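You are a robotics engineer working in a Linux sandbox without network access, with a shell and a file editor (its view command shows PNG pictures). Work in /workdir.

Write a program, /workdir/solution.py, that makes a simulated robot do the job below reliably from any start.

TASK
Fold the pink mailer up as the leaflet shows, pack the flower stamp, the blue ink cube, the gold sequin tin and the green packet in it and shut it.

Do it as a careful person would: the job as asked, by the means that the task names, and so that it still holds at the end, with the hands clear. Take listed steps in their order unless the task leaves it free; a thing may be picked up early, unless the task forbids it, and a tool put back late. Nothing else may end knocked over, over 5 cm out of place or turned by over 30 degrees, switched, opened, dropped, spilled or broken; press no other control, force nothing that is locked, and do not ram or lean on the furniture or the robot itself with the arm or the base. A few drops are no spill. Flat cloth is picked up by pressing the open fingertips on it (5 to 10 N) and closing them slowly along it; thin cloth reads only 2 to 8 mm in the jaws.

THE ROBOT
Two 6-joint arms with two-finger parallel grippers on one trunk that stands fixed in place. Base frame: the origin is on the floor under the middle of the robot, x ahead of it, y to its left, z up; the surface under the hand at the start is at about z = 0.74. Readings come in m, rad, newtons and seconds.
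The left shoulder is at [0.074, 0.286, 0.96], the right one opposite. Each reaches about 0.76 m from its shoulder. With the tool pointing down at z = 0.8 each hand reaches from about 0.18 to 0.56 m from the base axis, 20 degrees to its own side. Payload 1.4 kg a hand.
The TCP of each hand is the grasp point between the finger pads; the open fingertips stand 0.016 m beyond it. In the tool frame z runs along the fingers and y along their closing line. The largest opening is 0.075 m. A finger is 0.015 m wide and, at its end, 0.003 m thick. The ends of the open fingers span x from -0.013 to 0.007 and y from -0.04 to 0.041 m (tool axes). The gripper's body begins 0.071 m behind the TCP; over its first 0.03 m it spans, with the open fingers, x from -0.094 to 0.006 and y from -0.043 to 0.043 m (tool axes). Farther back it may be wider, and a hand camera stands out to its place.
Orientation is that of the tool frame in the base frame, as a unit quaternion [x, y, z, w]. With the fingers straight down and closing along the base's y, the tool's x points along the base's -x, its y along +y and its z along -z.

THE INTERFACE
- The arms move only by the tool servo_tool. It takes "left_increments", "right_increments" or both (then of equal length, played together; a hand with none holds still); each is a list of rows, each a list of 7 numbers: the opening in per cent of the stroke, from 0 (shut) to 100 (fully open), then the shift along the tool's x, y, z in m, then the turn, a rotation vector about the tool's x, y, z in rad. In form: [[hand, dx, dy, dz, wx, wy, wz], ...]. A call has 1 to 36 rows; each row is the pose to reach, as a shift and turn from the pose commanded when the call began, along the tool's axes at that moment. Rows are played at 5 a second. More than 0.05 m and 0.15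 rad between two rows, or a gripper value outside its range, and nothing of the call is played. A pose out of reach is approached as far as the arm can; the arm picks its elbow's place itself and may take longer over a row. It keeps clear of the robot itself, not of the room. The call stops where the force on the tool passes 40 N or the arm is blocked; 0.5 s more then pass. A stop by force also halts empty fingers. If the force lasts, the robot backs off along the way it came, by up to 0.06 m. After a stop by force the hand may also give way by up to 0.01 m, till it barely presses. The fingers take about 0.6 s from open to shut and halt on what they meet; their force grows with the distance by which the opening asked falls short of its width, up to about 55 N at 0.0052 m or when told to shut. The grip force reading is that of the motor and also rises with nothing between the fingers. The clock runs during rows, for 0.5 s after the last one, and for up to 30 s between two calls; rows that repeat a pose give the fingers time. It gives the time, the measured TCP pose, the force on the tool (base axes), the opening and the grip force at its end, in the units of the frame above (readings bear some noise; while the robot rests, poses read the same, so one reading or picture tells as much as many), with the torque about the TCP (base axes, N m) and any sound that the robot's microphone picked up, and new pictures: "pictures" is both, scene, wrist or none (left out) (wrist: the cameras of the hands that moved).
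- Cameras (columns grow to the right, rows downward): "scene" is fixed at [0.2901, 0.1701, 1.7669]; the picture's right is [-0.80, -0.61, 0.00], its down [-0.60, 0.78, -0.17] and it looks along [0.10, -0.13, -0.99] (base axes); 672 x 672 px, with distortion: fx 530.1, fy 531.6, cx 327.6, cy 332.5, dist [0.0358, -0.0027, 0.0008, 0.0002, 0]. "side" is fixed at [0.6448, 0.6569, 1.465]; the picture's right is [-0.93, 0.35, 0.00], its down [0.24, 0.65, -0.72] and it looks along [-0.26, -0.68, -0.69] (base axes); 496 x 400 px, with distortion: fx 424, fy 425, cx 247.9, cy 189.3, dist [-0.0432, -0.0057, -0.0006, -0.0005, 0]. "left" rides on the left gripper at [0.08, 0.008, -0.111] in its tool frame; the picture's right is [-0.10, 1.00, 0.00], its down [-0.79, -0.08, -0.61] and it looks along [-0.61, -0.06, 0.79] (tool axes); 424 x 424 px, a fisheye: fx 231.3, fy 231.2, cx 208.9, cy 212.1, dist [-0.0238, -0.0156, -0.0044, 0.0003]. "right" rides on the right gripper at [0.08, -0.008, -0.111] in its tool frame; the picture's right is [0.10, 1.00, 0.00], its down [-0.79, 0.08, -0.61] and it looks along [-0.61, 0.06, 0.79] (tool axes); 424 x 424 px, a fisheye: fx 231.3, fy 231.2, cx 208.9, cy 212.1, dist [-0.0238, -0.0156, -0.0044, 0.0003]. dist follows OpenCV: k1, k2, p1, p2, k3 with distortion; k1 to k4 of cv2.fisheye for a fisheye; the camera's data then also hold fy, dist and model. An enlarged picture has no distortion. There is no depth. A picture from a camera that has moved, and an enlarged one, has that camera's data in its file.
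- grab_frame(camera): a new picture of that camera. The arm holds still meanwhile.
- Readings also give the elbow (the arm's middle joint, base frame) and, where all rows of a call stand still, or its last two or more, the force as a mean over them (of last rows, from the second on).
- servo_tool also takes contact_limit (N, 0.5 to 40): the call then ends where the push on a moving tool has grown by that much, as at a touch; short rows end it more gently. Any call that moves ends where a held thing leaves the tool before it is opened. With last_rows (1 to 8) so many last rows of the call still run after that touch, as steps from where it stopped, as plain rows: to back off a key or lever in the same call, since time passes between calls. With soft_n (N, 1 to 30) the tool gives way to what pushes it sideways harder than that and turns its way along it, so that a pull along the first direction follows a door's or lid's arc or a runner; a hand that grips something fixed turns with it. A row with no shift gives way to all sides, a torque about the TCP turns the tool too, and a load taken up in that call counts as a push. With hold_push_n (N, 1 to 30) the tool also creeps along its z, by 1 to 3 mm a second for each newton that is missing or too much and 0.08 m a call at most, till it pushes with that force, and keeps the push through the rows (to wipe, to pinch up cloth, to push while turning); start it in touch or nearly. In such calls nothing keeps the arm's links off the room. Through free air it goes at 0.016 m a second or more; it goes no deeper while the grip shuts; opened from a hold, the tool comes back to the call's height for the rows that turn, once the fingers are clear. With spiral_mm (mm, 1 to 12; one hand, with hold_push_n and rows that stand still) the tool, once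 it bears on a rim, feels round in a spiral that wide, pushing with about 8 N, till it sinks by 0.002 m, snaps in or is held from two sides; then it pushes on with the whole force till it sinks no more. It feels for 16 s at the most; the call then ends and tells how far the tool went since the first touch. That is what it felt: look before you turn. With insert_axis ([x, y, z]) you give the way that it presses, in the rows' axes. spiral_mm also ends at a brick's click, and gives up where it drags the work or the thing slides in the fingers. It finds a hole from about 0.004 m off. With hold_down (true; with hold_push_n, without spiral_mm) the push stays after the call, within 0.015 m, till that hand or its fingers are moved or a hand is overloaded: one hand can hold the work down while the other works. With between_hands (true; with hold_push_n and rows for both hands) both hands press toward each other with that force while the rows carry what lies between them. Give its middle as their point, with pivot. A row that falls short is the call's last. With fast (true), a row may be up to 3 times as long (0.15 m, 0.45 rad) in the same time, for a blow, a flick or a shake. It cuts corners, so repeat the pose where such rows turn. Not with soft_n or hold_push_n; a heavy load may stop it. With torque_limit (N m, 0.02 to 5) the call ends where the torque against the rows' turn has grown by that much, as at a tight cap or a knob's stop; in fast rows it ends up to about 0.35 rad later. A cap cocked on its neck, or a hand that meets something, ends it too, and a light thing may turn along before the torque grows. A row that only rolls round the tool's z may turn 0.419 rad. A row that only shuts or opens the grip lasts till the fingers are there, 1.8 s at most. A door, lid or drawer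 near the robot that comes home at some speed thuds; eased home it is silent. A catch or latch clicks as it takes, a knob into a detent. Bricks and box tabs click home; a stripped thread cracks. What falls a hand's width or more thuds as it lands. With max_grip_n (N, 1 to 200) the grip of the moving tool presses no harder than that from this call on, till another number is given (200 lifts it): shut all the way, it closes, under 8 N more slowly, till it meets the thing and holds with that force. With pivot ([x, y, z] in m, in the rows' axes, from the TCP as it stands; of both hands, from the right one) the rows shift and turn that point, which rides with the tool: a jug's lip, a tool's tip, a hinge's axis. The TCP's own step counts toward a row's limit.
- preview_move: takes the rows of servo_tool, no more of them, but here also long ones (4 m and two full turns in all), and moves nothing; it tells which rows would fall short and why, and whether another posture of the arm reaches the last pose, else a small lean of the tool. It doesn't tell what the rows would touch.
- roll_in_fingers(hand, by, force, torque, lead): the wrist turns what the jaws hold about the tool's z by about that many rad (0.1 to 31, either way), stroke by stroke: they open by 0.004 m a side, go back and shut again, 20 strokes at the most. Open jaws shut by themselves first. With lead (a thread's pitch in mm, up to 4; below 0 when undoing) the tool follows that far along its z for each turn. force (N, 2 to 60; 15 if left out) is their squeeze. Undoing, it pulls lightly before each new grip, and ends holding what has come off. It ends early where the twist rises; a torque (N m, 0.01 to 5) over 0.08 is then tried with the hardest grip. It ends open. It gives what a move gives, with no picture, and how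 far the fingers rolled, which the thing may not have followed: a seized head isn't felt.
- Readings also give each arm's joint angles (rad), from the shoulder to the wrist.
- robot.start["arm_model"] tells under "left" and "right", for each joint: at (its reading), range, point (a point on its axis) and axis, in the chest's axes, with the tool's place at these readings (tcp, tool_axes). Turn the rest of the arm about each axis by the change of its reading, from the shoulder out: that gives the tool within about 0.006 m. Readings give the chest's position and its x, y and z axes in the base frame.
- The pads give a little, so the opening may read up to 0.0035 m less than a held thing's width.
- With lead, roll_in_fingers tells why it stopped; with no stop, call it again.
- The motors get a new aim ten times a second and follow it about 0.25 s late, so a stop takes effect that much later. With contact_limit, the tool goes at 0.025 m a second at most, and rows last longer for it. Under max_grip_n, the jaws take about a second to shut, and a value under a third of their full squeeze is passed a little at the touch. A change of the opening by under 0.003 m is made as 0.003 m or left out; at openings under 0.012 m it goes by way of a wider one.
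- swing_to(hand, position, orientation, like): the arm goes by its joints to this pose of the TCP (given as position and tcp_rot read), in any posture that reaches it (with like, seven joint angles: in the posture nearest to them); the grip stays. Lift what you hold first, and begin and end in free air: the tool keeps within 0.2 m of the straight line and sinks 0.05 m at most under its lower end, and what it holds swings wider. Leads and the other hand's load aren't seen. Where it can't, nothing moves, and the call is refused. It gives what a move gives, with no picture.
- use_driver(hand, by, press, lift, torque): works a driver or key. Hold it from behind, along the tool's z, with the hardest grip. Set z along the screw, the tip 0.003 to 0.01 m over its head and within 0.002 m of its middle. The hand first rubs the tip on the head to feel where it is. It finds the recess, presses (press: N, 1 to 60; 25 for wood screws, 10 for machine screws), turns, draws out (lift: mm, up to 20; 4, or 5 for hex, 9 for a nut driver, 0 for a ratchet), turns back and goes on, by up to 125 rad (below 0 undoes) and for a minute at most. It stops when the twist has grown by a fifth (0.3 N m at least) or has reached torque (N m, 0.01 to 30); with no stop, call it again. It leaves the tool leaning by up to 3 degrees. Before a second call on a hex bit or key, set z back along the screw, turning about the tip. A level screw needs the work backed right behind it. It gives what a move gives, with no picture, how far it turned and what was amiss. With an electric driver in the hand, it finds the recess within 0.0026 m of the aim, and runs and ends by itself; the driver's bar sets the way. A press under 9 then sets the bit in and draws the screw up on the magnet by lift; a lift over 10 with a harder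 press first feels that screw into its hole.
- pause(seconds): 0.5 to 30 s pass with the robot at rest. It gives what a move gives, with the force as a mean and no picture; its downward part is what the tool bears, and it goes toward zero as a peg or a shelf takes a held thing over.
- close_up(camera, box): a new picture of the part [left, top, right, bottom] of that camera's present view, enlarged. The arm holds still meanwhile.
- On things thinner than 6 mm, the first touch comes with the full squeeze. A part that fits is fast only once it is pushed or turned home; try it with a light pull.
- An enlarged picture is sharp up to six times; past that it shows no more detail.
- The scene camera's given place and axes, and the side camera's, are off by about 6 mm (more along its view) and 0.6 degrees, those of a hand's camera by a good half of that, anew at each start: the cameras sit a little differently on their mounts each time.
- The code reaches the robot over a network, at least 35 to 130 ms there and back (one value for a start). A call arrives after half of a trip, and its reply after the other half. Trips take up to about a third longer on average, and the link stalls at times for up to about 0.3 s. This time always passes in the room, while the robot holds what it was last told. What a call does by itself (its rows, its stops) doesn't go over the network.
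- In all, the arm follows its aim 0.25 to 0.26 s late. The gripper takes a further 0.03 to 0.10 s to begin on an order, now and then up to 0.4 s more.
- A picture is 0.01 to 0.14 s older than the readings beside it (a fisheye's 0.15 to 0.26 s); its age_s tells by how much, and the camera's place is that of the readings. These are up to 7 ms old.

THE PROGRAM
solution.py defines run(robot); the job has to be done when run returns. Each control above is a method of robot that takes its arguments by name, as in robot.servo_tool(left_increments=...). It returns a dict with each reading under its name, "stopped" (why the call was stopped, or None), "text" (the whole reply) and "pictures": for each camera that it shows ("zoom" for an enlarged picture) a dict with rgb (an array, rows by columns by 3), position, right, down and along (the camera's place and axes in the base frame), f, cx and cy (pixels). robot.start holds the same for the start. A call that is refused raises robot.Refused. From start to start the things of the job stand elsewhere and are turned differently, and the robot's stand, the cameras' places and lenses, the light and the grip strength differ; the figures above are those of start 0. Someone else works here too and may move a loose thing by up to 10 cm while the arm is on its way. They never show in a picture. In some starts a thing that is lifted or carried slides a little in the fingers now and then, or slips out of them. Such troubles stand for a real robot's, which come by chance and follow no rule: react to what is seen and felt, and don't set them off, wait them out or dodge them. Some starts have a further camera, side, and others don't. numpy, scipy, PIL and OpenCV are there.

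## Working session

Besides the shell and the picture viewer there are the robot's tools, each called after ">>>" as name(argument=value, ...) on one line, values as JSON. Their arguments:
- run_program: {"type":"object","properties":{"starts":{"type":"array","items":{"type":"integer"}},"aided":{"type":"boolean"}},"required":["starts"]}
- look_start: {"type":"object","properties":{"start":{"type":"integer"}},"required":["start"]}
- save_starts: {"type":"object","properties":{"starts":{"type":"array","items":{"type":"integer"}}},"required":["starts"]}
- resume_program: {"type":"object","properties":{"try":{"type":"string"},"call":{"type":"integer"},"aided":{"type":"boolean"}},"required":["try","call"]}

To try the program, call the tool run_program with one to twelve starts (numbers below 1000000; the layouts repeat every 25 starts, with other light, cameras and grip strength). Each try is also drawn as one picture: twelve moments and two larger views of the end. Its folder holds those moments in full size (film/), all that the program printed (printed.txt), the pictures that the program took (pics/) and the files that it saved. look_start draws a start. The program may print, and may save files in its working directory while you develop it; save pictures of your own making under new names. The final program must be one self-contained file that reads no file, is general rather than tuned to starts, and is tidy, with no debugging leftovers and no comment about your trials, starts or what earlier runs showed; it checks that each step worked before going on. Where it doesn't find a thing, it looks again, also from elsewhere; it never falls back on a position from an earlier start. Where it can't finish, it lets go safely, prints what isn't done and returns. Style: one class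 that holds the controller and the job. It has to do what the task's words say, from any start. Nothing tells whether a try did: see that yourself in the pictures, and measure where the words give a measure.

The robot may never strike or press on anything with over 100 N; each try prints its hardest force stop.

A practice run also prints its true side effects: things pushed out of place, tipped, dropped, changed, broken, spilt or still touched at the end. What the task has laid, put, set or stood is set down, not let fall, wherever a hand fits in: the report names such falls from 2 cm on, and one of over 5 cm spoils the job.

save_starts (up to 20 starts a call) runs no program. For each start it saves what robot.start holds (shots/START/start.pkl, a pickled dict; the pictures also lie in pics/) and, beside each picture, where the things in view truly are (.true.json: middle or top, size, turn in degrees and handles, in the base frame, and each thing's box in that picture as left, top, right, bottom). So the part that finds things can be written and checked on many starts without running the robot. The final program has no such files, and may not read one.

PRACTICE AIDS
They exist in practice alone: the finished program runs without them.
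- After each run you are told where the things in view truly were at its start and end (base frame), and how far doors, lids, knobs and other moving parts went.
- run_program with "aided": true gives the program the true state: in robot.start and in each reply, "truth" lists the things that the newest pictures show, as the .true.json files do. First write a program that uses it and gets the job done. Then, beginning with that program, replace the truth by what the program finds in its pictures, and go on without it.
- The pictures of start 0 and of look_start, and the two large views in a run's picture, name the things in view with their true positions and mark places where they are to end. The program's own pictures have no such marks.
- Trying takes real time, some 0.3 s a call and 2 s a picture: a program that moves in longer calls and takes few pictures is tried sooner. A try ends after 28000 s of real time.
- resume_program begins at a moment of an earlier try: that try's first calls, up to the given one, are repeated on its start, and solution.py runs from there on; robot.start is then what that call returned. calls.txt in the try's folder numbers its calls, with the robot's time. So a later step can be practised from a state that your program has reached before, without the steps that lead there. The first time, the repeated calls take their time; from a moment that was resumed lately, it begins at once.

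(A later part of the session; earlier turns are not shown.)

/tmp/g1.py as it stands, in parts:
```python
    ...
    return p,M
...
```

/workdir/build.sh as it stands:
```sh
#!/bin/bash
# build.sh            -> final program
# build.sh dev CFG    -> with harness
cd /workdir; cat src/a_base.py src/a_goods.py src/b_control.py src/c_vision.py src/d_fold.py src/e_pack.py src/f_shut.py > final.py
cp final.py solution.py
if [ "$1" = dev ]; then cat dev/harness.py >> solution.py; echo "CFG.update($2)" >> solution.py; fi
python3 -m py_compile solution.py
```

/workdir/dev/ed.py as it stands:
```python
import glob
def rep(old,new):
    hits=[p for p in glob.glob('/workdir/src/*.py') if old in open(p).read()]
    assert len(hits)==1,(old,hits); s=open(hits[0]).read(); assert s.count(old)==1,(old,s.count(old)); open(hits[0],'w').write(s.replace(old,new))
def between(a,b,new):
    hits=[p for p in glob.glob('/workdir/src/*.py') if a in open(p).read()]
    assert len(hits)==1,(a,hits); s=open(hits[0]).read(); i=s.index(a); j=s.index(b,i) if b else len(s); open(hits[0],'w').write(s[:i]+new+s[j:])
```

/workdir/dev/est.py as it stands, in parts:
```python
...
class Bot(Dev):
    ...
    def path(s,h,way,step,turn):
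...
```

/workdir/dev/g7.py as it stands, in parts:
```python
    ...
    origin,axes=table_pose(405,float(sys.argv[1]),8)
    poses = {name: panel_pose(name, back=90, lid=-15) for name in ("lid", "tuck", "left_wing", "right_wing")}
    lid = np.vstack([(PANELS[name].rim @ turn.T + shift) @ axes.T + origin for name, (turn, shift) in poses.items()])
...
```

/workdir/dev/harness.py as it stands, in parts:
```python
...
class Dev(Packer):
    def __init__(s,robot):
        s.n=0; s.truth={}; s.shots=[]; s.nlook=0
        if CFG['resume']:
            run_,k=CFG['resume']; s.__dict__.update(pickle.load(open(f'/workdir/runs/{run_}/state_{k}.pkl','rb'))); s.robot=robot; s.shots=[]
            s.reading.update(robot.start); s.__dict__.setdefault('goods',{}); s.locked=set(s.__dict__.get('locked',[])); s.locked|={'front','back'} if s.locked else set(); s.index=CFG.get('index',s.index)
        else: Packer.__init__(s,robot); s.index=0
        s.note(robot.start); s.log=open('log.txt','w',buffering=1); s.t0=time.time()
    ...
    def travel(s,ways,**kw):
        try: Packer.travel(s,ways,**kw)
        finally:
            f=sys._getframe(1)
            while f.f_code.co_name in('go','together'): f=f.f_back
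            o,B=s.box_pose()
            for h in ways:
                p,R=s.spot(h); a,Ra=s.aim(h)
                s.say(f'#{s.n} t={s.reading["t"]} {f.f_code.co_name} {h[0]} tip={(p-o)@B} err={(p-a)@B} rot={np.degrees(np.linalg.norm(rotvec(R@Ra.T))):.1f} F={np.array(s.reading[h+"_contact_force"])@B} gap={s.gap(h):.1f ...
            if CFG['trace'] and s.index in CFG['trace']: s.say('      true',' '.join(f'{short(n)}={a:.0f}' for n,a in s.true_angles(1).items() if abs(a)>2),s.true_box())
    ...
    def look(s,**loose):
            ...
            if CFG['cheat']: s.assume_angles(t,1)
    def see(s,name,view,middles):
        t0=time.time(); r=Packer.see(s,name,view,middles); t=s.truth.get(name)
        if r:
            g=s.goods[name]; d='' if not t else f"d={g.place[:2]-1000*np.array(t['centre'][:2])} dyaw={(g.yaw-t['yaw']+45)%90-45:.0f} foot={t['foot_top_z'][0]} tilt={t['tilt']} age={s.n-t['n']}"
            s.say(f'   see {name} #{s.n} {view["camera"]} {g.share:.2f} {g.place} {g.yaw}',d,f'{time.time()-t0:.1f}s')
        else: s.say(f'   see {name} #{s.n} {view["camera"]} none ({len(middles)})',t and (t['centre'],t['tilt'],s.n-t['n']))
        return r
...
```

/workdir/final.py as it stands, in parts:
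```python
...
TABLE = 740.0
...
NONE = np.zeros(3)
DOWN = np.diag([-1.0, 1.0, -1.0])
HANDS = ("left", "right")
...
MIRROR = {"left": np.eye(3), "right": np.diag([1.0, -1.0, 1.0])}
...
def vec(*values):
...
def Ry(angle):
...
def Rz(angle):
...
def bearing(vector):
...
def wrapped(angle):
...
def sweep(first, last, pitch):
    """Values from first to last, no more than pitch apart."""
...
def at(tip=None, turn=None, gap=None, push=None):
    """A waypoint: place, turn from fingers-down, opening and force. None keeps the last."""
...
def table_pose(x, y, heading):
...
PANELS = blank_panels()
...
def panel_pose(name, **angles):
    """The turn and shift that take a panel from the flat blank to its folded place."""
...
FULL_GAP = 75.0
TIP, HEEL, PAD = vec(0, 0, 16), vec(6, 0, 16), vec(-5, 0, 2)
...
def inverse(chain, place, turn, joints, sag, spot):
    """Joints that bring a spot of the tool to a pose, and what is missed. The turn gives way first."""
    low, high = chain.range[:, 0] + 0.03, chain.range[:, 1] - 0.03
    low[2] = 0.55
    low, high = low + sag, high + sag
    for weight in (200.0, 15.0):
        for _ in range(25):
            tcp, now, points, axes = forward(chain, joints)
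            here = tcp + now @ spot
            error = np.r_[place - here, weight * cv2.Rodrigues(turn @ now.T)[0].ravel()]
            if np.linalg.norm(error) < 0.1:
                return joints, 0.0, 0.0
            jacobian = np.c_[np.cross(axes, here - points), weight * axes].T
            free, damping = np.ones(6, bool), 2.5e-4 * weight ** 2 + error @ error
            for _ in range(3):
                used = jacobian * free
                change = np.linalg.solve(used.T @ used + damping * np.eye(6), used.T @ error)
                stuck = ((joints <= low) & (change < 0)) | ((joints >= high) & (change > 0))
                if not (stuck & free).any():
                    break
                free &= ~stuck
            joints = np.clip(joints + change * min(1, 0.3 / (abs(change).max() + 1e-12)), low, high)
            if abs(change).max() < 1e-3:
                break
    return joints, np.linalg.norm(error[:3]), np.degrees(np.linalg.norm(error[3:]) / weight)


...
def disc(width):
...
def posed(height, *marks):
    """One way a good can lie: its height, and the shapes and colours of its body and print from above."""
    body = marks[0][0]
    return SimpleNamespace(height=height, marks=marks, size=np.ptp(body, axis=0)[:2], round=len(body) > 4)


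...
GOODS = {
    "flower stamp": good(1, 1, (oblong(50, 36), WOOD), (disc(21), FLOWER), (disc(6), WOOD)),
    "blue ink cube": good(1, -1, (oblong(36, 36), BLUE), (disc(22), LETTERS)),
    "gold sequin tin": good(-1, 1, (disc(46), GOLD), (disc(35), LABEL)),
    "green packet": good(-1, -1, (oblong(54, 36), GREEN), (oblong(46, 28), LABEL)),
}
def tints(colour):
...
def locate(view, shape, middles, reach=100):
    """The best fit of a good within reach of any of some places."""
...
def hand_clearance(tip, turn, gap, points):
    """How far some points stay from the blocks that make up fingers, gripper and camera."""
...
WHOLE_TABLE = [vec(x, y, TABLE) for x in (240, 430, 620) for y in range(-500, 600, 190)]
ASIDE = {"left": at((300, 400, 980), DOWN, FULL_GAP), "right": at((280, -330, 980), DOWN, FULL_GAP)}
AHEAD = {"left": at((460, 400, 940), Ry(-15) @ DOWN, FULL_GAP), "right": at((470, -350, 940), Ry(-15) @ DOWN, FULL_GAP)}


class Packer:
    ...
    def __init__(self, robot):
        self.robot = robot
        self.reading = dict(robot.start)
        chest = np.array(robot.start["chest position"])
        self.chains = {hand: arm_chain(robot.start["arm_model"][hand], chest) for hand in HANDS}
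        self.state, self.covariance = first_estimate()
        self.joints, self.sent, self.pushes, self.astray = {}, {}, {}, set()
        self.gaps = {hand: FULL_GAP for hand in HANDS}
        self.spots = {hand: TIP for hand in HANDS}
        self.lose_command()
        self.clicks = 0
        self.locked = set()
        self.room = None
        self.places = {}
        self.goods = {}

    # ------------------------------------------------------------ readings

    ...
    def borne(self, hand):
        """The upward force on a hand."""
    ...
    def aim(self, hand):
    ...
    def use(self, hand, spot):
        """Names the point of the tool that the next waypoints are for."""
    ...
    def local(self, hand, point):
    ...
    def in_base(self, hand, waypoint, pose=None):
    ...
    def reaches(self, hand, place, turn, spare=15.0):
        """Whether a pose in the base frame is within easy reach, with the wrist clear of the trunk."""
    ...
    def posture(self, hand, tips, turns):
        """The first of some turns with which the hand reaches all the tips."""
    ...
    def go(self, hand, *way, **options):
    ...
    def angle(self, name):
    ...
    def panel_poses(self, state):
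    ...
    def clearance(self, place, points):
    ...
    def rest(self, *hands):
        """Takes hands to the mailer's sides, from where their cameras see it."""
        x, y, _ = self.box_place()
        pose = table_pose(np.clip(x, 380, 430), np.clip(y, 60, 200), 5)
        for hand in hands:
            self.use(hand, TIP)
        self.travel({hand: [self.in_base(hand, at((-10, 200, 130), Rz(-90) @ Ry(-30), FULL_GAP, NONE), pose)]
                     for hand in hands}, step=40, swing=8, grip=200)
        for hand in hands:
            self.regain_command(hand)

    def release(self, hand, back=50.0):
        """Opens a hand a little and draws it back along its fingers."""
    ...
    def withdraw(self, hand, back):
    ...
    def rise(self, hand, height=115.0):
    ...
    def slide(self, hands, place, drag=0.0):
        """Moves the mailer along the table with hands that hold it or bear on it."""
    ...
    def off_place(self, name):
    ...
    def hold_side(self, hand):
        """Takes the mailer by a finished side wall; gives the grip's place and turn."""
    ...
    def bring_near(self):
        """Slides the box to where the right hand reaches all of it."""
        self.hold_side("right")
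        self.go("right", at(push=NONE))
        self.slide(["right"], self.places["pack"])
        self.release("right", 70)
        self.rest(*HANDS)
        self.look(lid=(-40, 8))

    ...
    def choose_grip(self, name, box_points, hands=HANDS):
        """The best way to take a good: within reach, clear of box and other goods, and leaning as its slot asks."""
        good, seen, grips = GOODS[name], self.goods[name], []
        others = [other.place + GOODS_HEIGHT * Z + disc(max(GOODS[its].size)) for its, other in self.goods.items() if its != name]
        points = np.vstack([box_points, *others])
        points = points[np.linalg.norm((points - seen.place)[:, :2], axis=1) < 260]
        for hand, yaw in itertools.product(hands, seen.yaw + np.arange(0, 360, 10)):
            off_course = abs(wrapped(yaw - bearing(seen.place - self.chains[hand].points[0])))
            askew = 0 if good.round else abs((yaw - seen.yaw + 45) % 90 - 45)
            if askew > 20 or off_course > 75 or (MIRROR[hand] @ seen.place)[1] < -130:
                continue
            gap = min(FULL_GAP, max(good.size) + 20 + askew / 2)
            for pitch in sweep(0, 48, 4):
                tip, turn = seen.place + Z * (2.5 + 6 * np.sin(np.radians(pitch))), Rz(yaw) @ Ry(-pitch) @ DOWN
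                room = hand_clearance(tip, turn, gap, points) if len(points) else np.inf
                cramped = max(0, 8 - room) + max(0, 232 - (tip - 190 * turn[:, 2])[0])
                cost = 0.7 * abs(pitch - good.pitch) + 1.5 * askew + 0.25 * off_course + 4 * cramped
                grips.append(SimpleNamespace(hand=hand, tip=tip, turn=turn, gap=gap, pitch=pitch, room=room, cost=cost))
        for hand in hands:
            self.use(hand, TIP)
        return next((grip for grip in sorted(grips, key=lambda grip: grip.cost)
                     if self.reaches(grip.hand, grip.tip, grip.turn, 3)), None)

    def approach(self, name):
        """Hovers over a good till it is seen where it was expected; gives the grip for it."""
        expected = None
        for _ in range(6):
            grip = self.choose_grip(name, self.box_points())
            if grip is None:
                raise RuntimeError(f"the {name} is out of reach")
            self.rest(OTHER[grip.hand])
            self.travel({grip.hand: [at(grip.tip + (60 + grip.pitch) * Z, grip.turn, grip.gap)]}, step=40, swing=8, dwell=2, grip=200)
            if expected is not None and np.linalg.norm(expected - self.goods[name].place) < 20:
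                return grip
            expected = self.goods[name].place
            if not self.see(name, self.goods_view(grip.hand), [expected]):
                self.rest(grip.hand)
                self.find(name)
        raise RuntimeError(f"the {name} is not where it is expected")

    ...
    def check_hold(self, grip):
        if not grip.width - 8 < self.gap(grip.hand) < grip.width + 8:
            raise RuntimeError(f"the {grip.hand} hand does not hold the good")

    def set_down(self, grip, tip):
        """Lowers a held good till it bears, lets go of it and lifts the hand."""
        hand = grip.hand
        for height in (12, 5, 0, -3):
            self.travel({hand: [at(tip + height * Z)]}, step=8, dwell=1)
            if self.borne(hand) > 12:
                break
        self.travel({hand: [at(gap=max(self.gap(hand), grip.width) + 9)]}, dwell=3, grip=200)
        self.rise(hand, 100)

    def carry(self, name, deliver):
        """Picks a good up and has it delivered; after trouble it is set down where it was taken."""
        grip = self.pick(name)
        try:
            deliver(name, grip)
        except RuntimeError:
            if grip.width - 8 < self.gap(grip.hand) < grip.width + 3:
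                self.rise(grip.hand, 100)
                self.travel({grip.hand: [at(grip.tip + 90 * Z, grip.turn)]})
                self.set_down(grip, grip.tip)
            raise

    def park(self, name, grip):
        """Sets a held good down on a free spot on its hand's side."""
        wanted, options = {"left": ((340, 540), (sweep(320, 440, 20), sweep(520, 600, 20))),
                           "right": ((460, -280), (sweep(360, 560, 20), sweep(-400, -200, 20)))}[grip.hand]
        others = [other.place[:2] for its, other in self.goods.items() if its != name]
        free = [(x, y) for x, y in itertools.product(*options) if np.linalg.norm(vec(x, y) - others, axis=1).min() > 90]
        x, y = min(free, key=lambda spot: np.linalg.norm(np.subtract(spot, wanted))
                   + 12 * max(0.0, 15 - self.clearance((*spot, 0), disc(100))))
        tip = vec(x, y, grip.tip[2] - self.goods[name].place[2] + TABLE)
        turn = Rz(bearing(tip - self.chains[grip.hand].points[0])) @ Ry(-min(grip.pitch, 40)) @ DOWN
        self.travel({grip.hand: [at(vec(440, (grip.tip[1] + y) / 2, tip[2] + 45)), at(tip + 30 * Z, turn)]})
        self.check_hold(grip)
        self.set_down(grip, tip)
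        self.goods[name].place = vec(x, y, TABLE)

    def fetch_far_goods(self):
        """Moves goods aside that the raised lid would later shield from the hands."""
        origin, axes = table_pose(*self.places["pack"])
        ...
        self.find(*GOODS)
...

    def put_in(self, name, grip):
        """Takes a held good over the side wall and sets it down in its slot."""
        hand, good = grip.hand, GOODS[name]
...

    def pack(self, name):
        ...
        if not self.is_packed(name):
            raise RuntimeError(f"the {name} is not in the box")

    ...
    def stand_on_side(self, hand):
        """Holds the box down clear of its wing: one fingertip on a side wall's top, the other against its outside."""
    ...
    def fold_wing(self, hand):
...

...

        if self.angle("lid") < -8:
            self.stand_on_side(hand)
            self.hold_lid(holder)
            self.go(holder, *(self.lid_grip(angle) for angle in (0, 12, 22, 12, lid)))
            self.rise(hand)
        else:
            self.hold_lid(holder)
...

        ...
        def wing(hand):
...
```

```bash
cd /workdir && cat > src/e_pack.py <<'E'

    # -------------------------------------------------------------- packing

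    def goods_view(self, camera):
        picture = self.picture(camera)
        return dict(self.view(picture), tints=tints(picture["colour"]))

    def see(self, name, view, shapes, middles):
        """Notes where a good lies, if a view shows it in one of some shapes near one of some places."""
        sight = np.inf if view["camera"] == "scene" else 330
        middles = [middle for middle in middles if np.linalg.norm((middle - view["place"])[:2]) < sight]
        if not middles:
            return False
        found = max((locate(view, shape, middles) for shape in shapes), key=lambda one: one.share)
        expected = name in self.goods and np.linalg.norm(found.place - self.goods[name].place) < 15
        if found.share < (0.5 if expected else found.shape.least_share):
            return False
        self.goods[name] = found
        return True

    def see_again(self, name, view):
        return name in self.goods and self.see(name, view, [self.goods[name].shape], [self.goods[name].place])

    def find(self, *names):
        """Looks for goods; for those that stay hidden also from elsewhere, and then as they may have fallen."""
        views = []
        for poses in ({}, ASIDE, AHEAD, ABOVE):
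            self.rest(*HANDS)
            if poses:
                self.travel({hand: [pose] for hand, pose in poses.items()}, step=45, swing=8, dwell=1)
            for camera in ("scene", "right", "left"):
                views.append(self.goods_view(camera))
                names = [name for name in names if not (self.see_again(name, views[-1])
                                                        or self.see(name, views[-1], [GOODS[name].upright], WHOLE_TABLE))]
                if not names:
                    return
        for name in names:
            if not (any(self.see(name, view, GOODS[name].fallen, WHOLE_TABLE) for view in views) or name in self.set_in):
                raise RuntimeError(f"the {name} cannot be seen")

    def is_inside(self, name):
        x, y, _ = self.local("left", self.goods[name].place)
        return abs(x) < 56 and abs(y) < 86

    def box_points(self):
        return np.vstack([PANELS[name].rim @ turn.T + shift for name, (turn, shift) in self.panel_poses(self.state).items()])

    def choose_grip(self, name, box_points, hands=HANDS):
        """The best way to take a good: within reach, clear of box and other goods, and leaning as its slot asks."""
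        seen, grips = self.goods[name], []
        others = [other.place + other.shape.height * Z + disc(max(other.shape.size))
                  for other in self.goods.values() if other is not seen]
        points = np.vstack([box_points - height * Z for height in (0, 45, 90)] + others)
        points = points[(np.linalg.norm((points - seen.place)[:, :2], axis=1) < 260) & (points[:, 2] > TABLE + 5)]
        for hand, yaw in itertools.product(hands, seen.yaw + np.arange(0, 360, 10)):
            off_course = abs(wrapped(yaw - bearing(seen.place - self.chains[hand].points[0])))
            askew = 0 if seen.shape.round else abs((yaw - seen.yaw + 45) % 90 - 45)
            if askew > 20 or off_course > 75 or (MIRROR[hand] @ seen.place)[1] < -130:
                continue
            gap = min(FULL_GAP, max(seen.shape.size) + 20 + askew / 2)
            for pitch in sweep(0, 48, 4):
                height = 2.5 + 6 * np.sin(np.radians(pitch))
                tip, turn = seen.place + height * Z, Rz(yaw) @ Ry(-pitch) @ DOWN
                room = hand_clearance(tip, turn, gap, points) if len(points) else np.inf
                cramped = max(0, 8 - room) + max(0, 232 - (tip - 190 * turn[:, 2])[0])
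                cost = 0.7 * abs(pitch - GOODS[name].pitch) + 1.5 * askew + 0.25 * off_course + 4 * cramped
                grips.append(SimpleNamespace(hand=hand, tip=tip, turn=turn, gap=gap, pitch=pitch,
                                             height=height, room=room, cost=cost))
        for hand in hands:
            self.use(hand, TIP)
        return next((grip for grip in sorted(grips, key=lambda grip: grip.cost)
                     if self.reaches(grip.hand, grip.tip, grip.turn, 3)), None)

    def go_round(self, hand, goal, **options):
        """Takes a hand to a waypoint in the base frame; once the lid stands, by a lane that passes its wing."""
        def in_lane(point):
            x, y, z = self.local(hand, point)
            return self.in_base(hand, at((min(x, 180), max(y, 250), z)))[0]

        lane = [at(in_lane(self.aim(hand)[0])), at(in_lane(goal[0]), *goal[1:])] if self.locked else []
        self.travel({hand: lane + [goal]}, **options)

    def leave_goods(self, hand):
        self.rise(hand, 100)
        self.go_round(hand, self.in_base(hand, at((-10, 250, 130))), step=40)

    def approach(self, name):
        """Brings open fingers down round a good. Where it is not seen or felt to be, it is sought anew."""
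        for number in range(6):
            grip, expected = self.choose_grip(name, self.box_points()), self.goods[name].place
            if grip is None:
                raise RuntimeError(f"the {name} is out of reach")
            self.rest(*HANDS)
            self.go_round(grip.hand, at(grip.tip + (60 + grip.pitch) * Z, grip.turn, grip.gap), step=40, swing=8, dwell=2)
            view = self.goods_view(grip.hand)
            seen = self.see_again(name, view)
            # The hand's slanted view tells little along its line of sight.
            sight, shift = expected - view["place"], self.goods[name].place - expected
            shift -= sight * (shift @ sight) / (sight @ sight)
            in_place = np.linalg.norm(shift) < 15
            if in_place and (seen or number > 1):
                grip.tip = grip.tip + shift * (1, 1, 0)
                self.travel({grip.hand: [at(grip.tip + 30 * Z), at(grip.tip + 12 * Z), at(grip.tip + 4 * Z), at(grip.tip)]},
                            step=15, dwell=1)
                if self.borne(grip.hand) < 8 + 2 * number:
                    return grip
            self.leave_goods(grip.hand)
            if in_place:
                self.find(name)
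        raise RuntimeError(f"the {name} is not where it is expected")

    def holds(self, grip):
        return max(12, grip.width - 8) < self.gap(grip.hand) < grip.width + 4

    def check_hold(self, grip):
        if not self.holds(grip):
            raise RuntimeError(f"the {grip.hand} hand does not hold the good")

    def set_down(self, grip, tip):
        """Lowers a held good till it bears, lets go of it and lifts the hand."""
        hand = grip.hand
        for height in (12, 5, 0, -3):
            self.travel({hand: [at(tip + height * Z)]}, step=8, dwell=1)
            if self.borne(hand) > 12:
                break
        self.check_hold(grip)
        self.travel({hand: [at(gap=min(FULL_GAP, grip.width + 9))]}, dwell=3, grip=200)
        self.rise(hand, 100)

    def carry(self, name, deliver):
        """Picks a good up and has it delivered; after trouble it is set down where it was taken."""
        grip = self.approach(name)
        hand = grip.hand
        self.travel({hand: [at(gap=0)]}, dwell=5, grip=15)
        grip.width = self.gap(hand)
        grip.length = max(self.goods[name].shape.size, key=lambda side: abs(side - grip.width))
        try:
            self.check_hold(grip)
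            self.travel({hand: [at(grip.tip + (85 if self.is_inside(name) and self.locked else 30) * Z)]}, step=15)
            self.check_hold(grip)
            deliver(name, grip)
        except RuntimeError:
            if self.holds(grip):
                self.rise(hand, 100)
                self.go_round(hand, at(grip.tip + 90 * Z, grip.turn))
                self.set_down(grip, grip.tip)
            self.leave_goods(hand)
            raise

    def park(self, name, grip):
        """Sets a held good down on a free spot on its hand's side."""
        wanted, options = {"left": ((340, 540), (sweep(320, 440, 20), sweep(520, 600, 20))),
                           "right": ((460, -280), (sweep(360, 560, 20), sweep(-400, -200, 20)))}[grip.hand]
        others = [other.place[:2] for its, other in self.goods.items() if its != name]
        free = [(x, y) for x, y in itertools.product(*options) if np.linalg.norm(vec(x, y) - others, axis=1).min() > 90]
        x, y = min(free, key=lambda spot: np.linalg.norm(np.subtract(spot, wanted))
                   + 12 * max(0.0, 15 - self.clearance((*spot, 0), disc(100))))
        tip = vec(x, y, TABLE + grip.height)
        turn = Rz(bearing(tip - self.chains[grip.hand].points[0])) @ Ry(-min(grip.pitch, 40)) @ DOWN
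        self.travel({grip.hand: [at(vec(440, (grip.tip[1] + y) / 2, tip[2] + 45)), at(tip + 30 * Z, turn)]})
        self.check_hold(grip)
        self.set_down(grip, tip)
        self.goods[name].place = vec(x, y, TABLE)

    def fetch_far_goods(self):
        """Moves goods aside that the raised lid would later shield from the hands."""
        origin, axes = table_pose(*self.places["pack"])
        poses = {name: panel_pose(name, back=90, lid=-25) for name in ("lid", "tuck", "left_wing", "right_wing")}
        lid = np.vstack([(PANELS[name].rim @ turn.T + shift) @ axes.T + origin for name, (turn, shift) in poses.items()])
        self.find(*GOODS)
        for name in sorted(GOODS, key=lambda name: self.goods[name].place[0]):
            side = "left" if self.goods[name].place[1] > origin[1] + 100 else "right"
            grip = self.choose_grip(name, lid, [side])
            if grip is None or grip.room < 0:
                self.carry(name, self.park)
                self.find(name)

    def put_in(self, name, grip):
        """Takes a held good over the side wall and sets it down in its slot."""
        hand, good = grip.hand, GOODS[name]
        height = max(45, self.aim(hand)[0][2] - TABLE)
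        self.go_round(hand, self.in_base(hand, at((-25, 220, height), Ry(-good.pitch))), dwell=1)
        self.check_hold(grip)
        self.look()
        slot = MIRROR[hand] @ vec(3 + good.row * (51 - grip.length / 2), 34 * good.column, 3 + grip.height)
        over = slot + vec(-10 * good.row, 0, 88)
        turn = self.posture(hand, (slot, over), (Rz(-yaw) @ Ry(-good.pitch - more) for more in (0, 5, 10) for yaw in (0, 8, 16)))
        self.go(hand, at((-25, 170, over[2]), turn), at(over * (0, 1, 1) - 25 * X), at(over))
        self.check_hold(grip)
        self.go(hand, at(over - 62 * Z), step=15)
        self.set_down(grip, self.in_base(hand, at(slot))[0])
        self.goods[name].place = self.in_base(hand, at(slot - grip.height * Z))[0]
        self.set_in.add(name)
        self.go(hand, at((-25, 100, 115)))

    def pack(self, name):
        """Puts a good in the box. One that has fallen into it is set right if the fingers fit round it."""
        self.bring_near()
        self.find(name)
        if self.is_inside(name) and name not in self.set_in:
            self.set_in.add(name)
            grip = self.choose_grip(name, self.box_points())
            if grip is not None and grip.room > 0:
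                self.carry(name, self.put_in)
        elif not self.is_inside(name):
            self.carry(name, self.put_in)
        self.find(name)
        if not self.is_inside(name):
            raise RuntimeError(f"the {name} is not in the box")
E
python3 - <<'E'
import sys; sys.path.insert(0,'dev')
from ed import *
rep('''    return SimpleNamespace(height=height, marks=marks, size=np.ptp(body, axis=0)[:2], round=len(body) > 4)''',
'''    return SimpleNamespace(height=height, marks=marks, size=np.ptp(body, axis=0)[:2], round=len(body) > 4,
                           least_share=0.62 if len(marks) > 1 else 0.75)''')
rep('''Ry(-15) @ DOWN, FULL_GAP)}
''','''Ry(-15) @ DOWN, FULL_GAP)}
ABOVE = {"right": at((360, 40, 890), Rz(8) @ DOWN, FULL_GAP)}
''')
rep('''        self.goods = {}
''','''        self.goods = {}
        self.set_in = set()
''')
between('''        self.hold_side("right")
        self.go("right", at(push=NONE))''',None,'''        for _ in range(3):
            self.rest(*HANDS)
            self.look(lid=(-40, 8))
            if self.off_place("pack") < 25:
                return
            self.hold_side("right")
            self.go("right", at(push=NONE))
            self.slide(["right"], self.places["pack"])
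            self.release("right", 70)
        raise RuntimeError("the box does not follow the hand")
''')
rep('''        if self.angle("lid") < -8:
            self.stand_on_side(hand)''','''        if self.angle("lid") < -8:
            self.bring_near()
            self.stand_on_side(hand)''')
rep('''            self.rise(hand)
        else:''','''            self.withdraw(hand, 65)
        else:''')
rep('''        self.use(hand, TIP)
        self.travel({hand: [self.in_base(hand, at((-10, 200, 130)''','''        self.use(hand, TIP)
        self.travel({hand: [self.in_base(hand, at((-10, 200, 130)''') if 0 else None
s=open('dev/harness.py').read()
s=s.replace("def see(s,name,view,middles):","def see(s,name,view,shapes,middles):").replace("Packer.see(s,name,view,middles)","Packer.see(s,name,view,shapes,middles)")
s=s.replace("{g.share:.2f} {g.place} {g.yaw}'","{g.share:.2f} {g.place} {g.yaw} h={g.shape.height:.0f}'").replace("in('go','together')","in('go','together','go_round')")
s=s.replace("s.__dict__.setdefault('goods',{});","s.__dict__.setdefault('goods',{}); s.__dict__.setdefault('set_in',set()); [g.__dict__.setdefault('shape',GOODS[n].upright) for n,g in s.goods.items()];")
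open('dev/harness.py','w').write(s)
E
./build.sh; ls dev/; cat dev/g7.py | head -40
```

```text
c1.py
dry.py
dry2.py
dry3.py
dry4.py
e1.py
e10.py
e11.py
e12.py
e13.py
e14.py
e15.py
e16.py
e17.py
e18.py
e19.py
e2.py
e20.py
e21.py
e22.py
e23.py
e24.py
e25.py
e26.py
e27.py
e28.py
e29.py
e3.py
e30.py
e31.py
e32.py
e33.py
e34.py
e35.py
e36.py
e37.py
e38.py
e39.py
e4.py
e40.py
e41.py
e42.py
e43.py
e44.py
e45.py
e46.py
e47.py
e48.py
e49.py
e5.py
e50.py
e51.py
e52.py
e53.py
e54.py
e55.py
e56.py
e57.py
e58.py
e59.py
e6.py
e60.py
e7.py
e8.py
e9.py
ed.py
est.py
exp1.py
g0.py
g1.py
g2.py
g3.py
g4.py
g5.py
g6.py
g7.py
g8.py
g9.py
geo.py
h1.py
h2.py
h3.py
h4.py
harness.py
help.py
kin.py
lay.py
lg.py
lib.py
model.py
old_solution.py
prim.py
prim2.py
prim3.py
prim4.py
prim5.py
probe.py
t1.py
util.py
wall.py
exec(open('/workdir/dev/g1.py').read().split("if __name__=='__main__':\n  d=")[0])
import time
for k in range(25):
    T=truth(k); d=Dry(); out=[]; t0=time.time()
    d.goods={n:SimpleNamespace(place=vec(*(1000*np.array(T[n]['centre'][:2])),749),yaw=T[n]['yaw']) for n in N}
    origin,axes=table_pose(405,float(sys.argv[1]),8)
    poses = {name: panel_pose(name, back=90, lid=-15) for name in ("lid", "tuck", "left_wing", "right_wing")}
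    lid = np.vstack([(PANELS[name].rim @ turn.T + shift) @ axes.T + origin for name, (turn, shift) in poses.items()])
    f=lambda g:'None' if g is None else f'{g.hand[0]} p{g.pitch:.0f} y{bearing(-g.turn[:,0]):.0f} w{g.width} r{min(g.room,99):.0f} c{g.cost:.0f}'
    for n in N:
        g=d.choose_grip(n,lid,['right']); out.append(f(g))
        if g is None or g.room<4: out[-1]+=' => '+f(d.choose_grip(n,np.zeros((0,3))))
    print(k,' | '.join(out),f'{time.time()-t0:.1f}')
```

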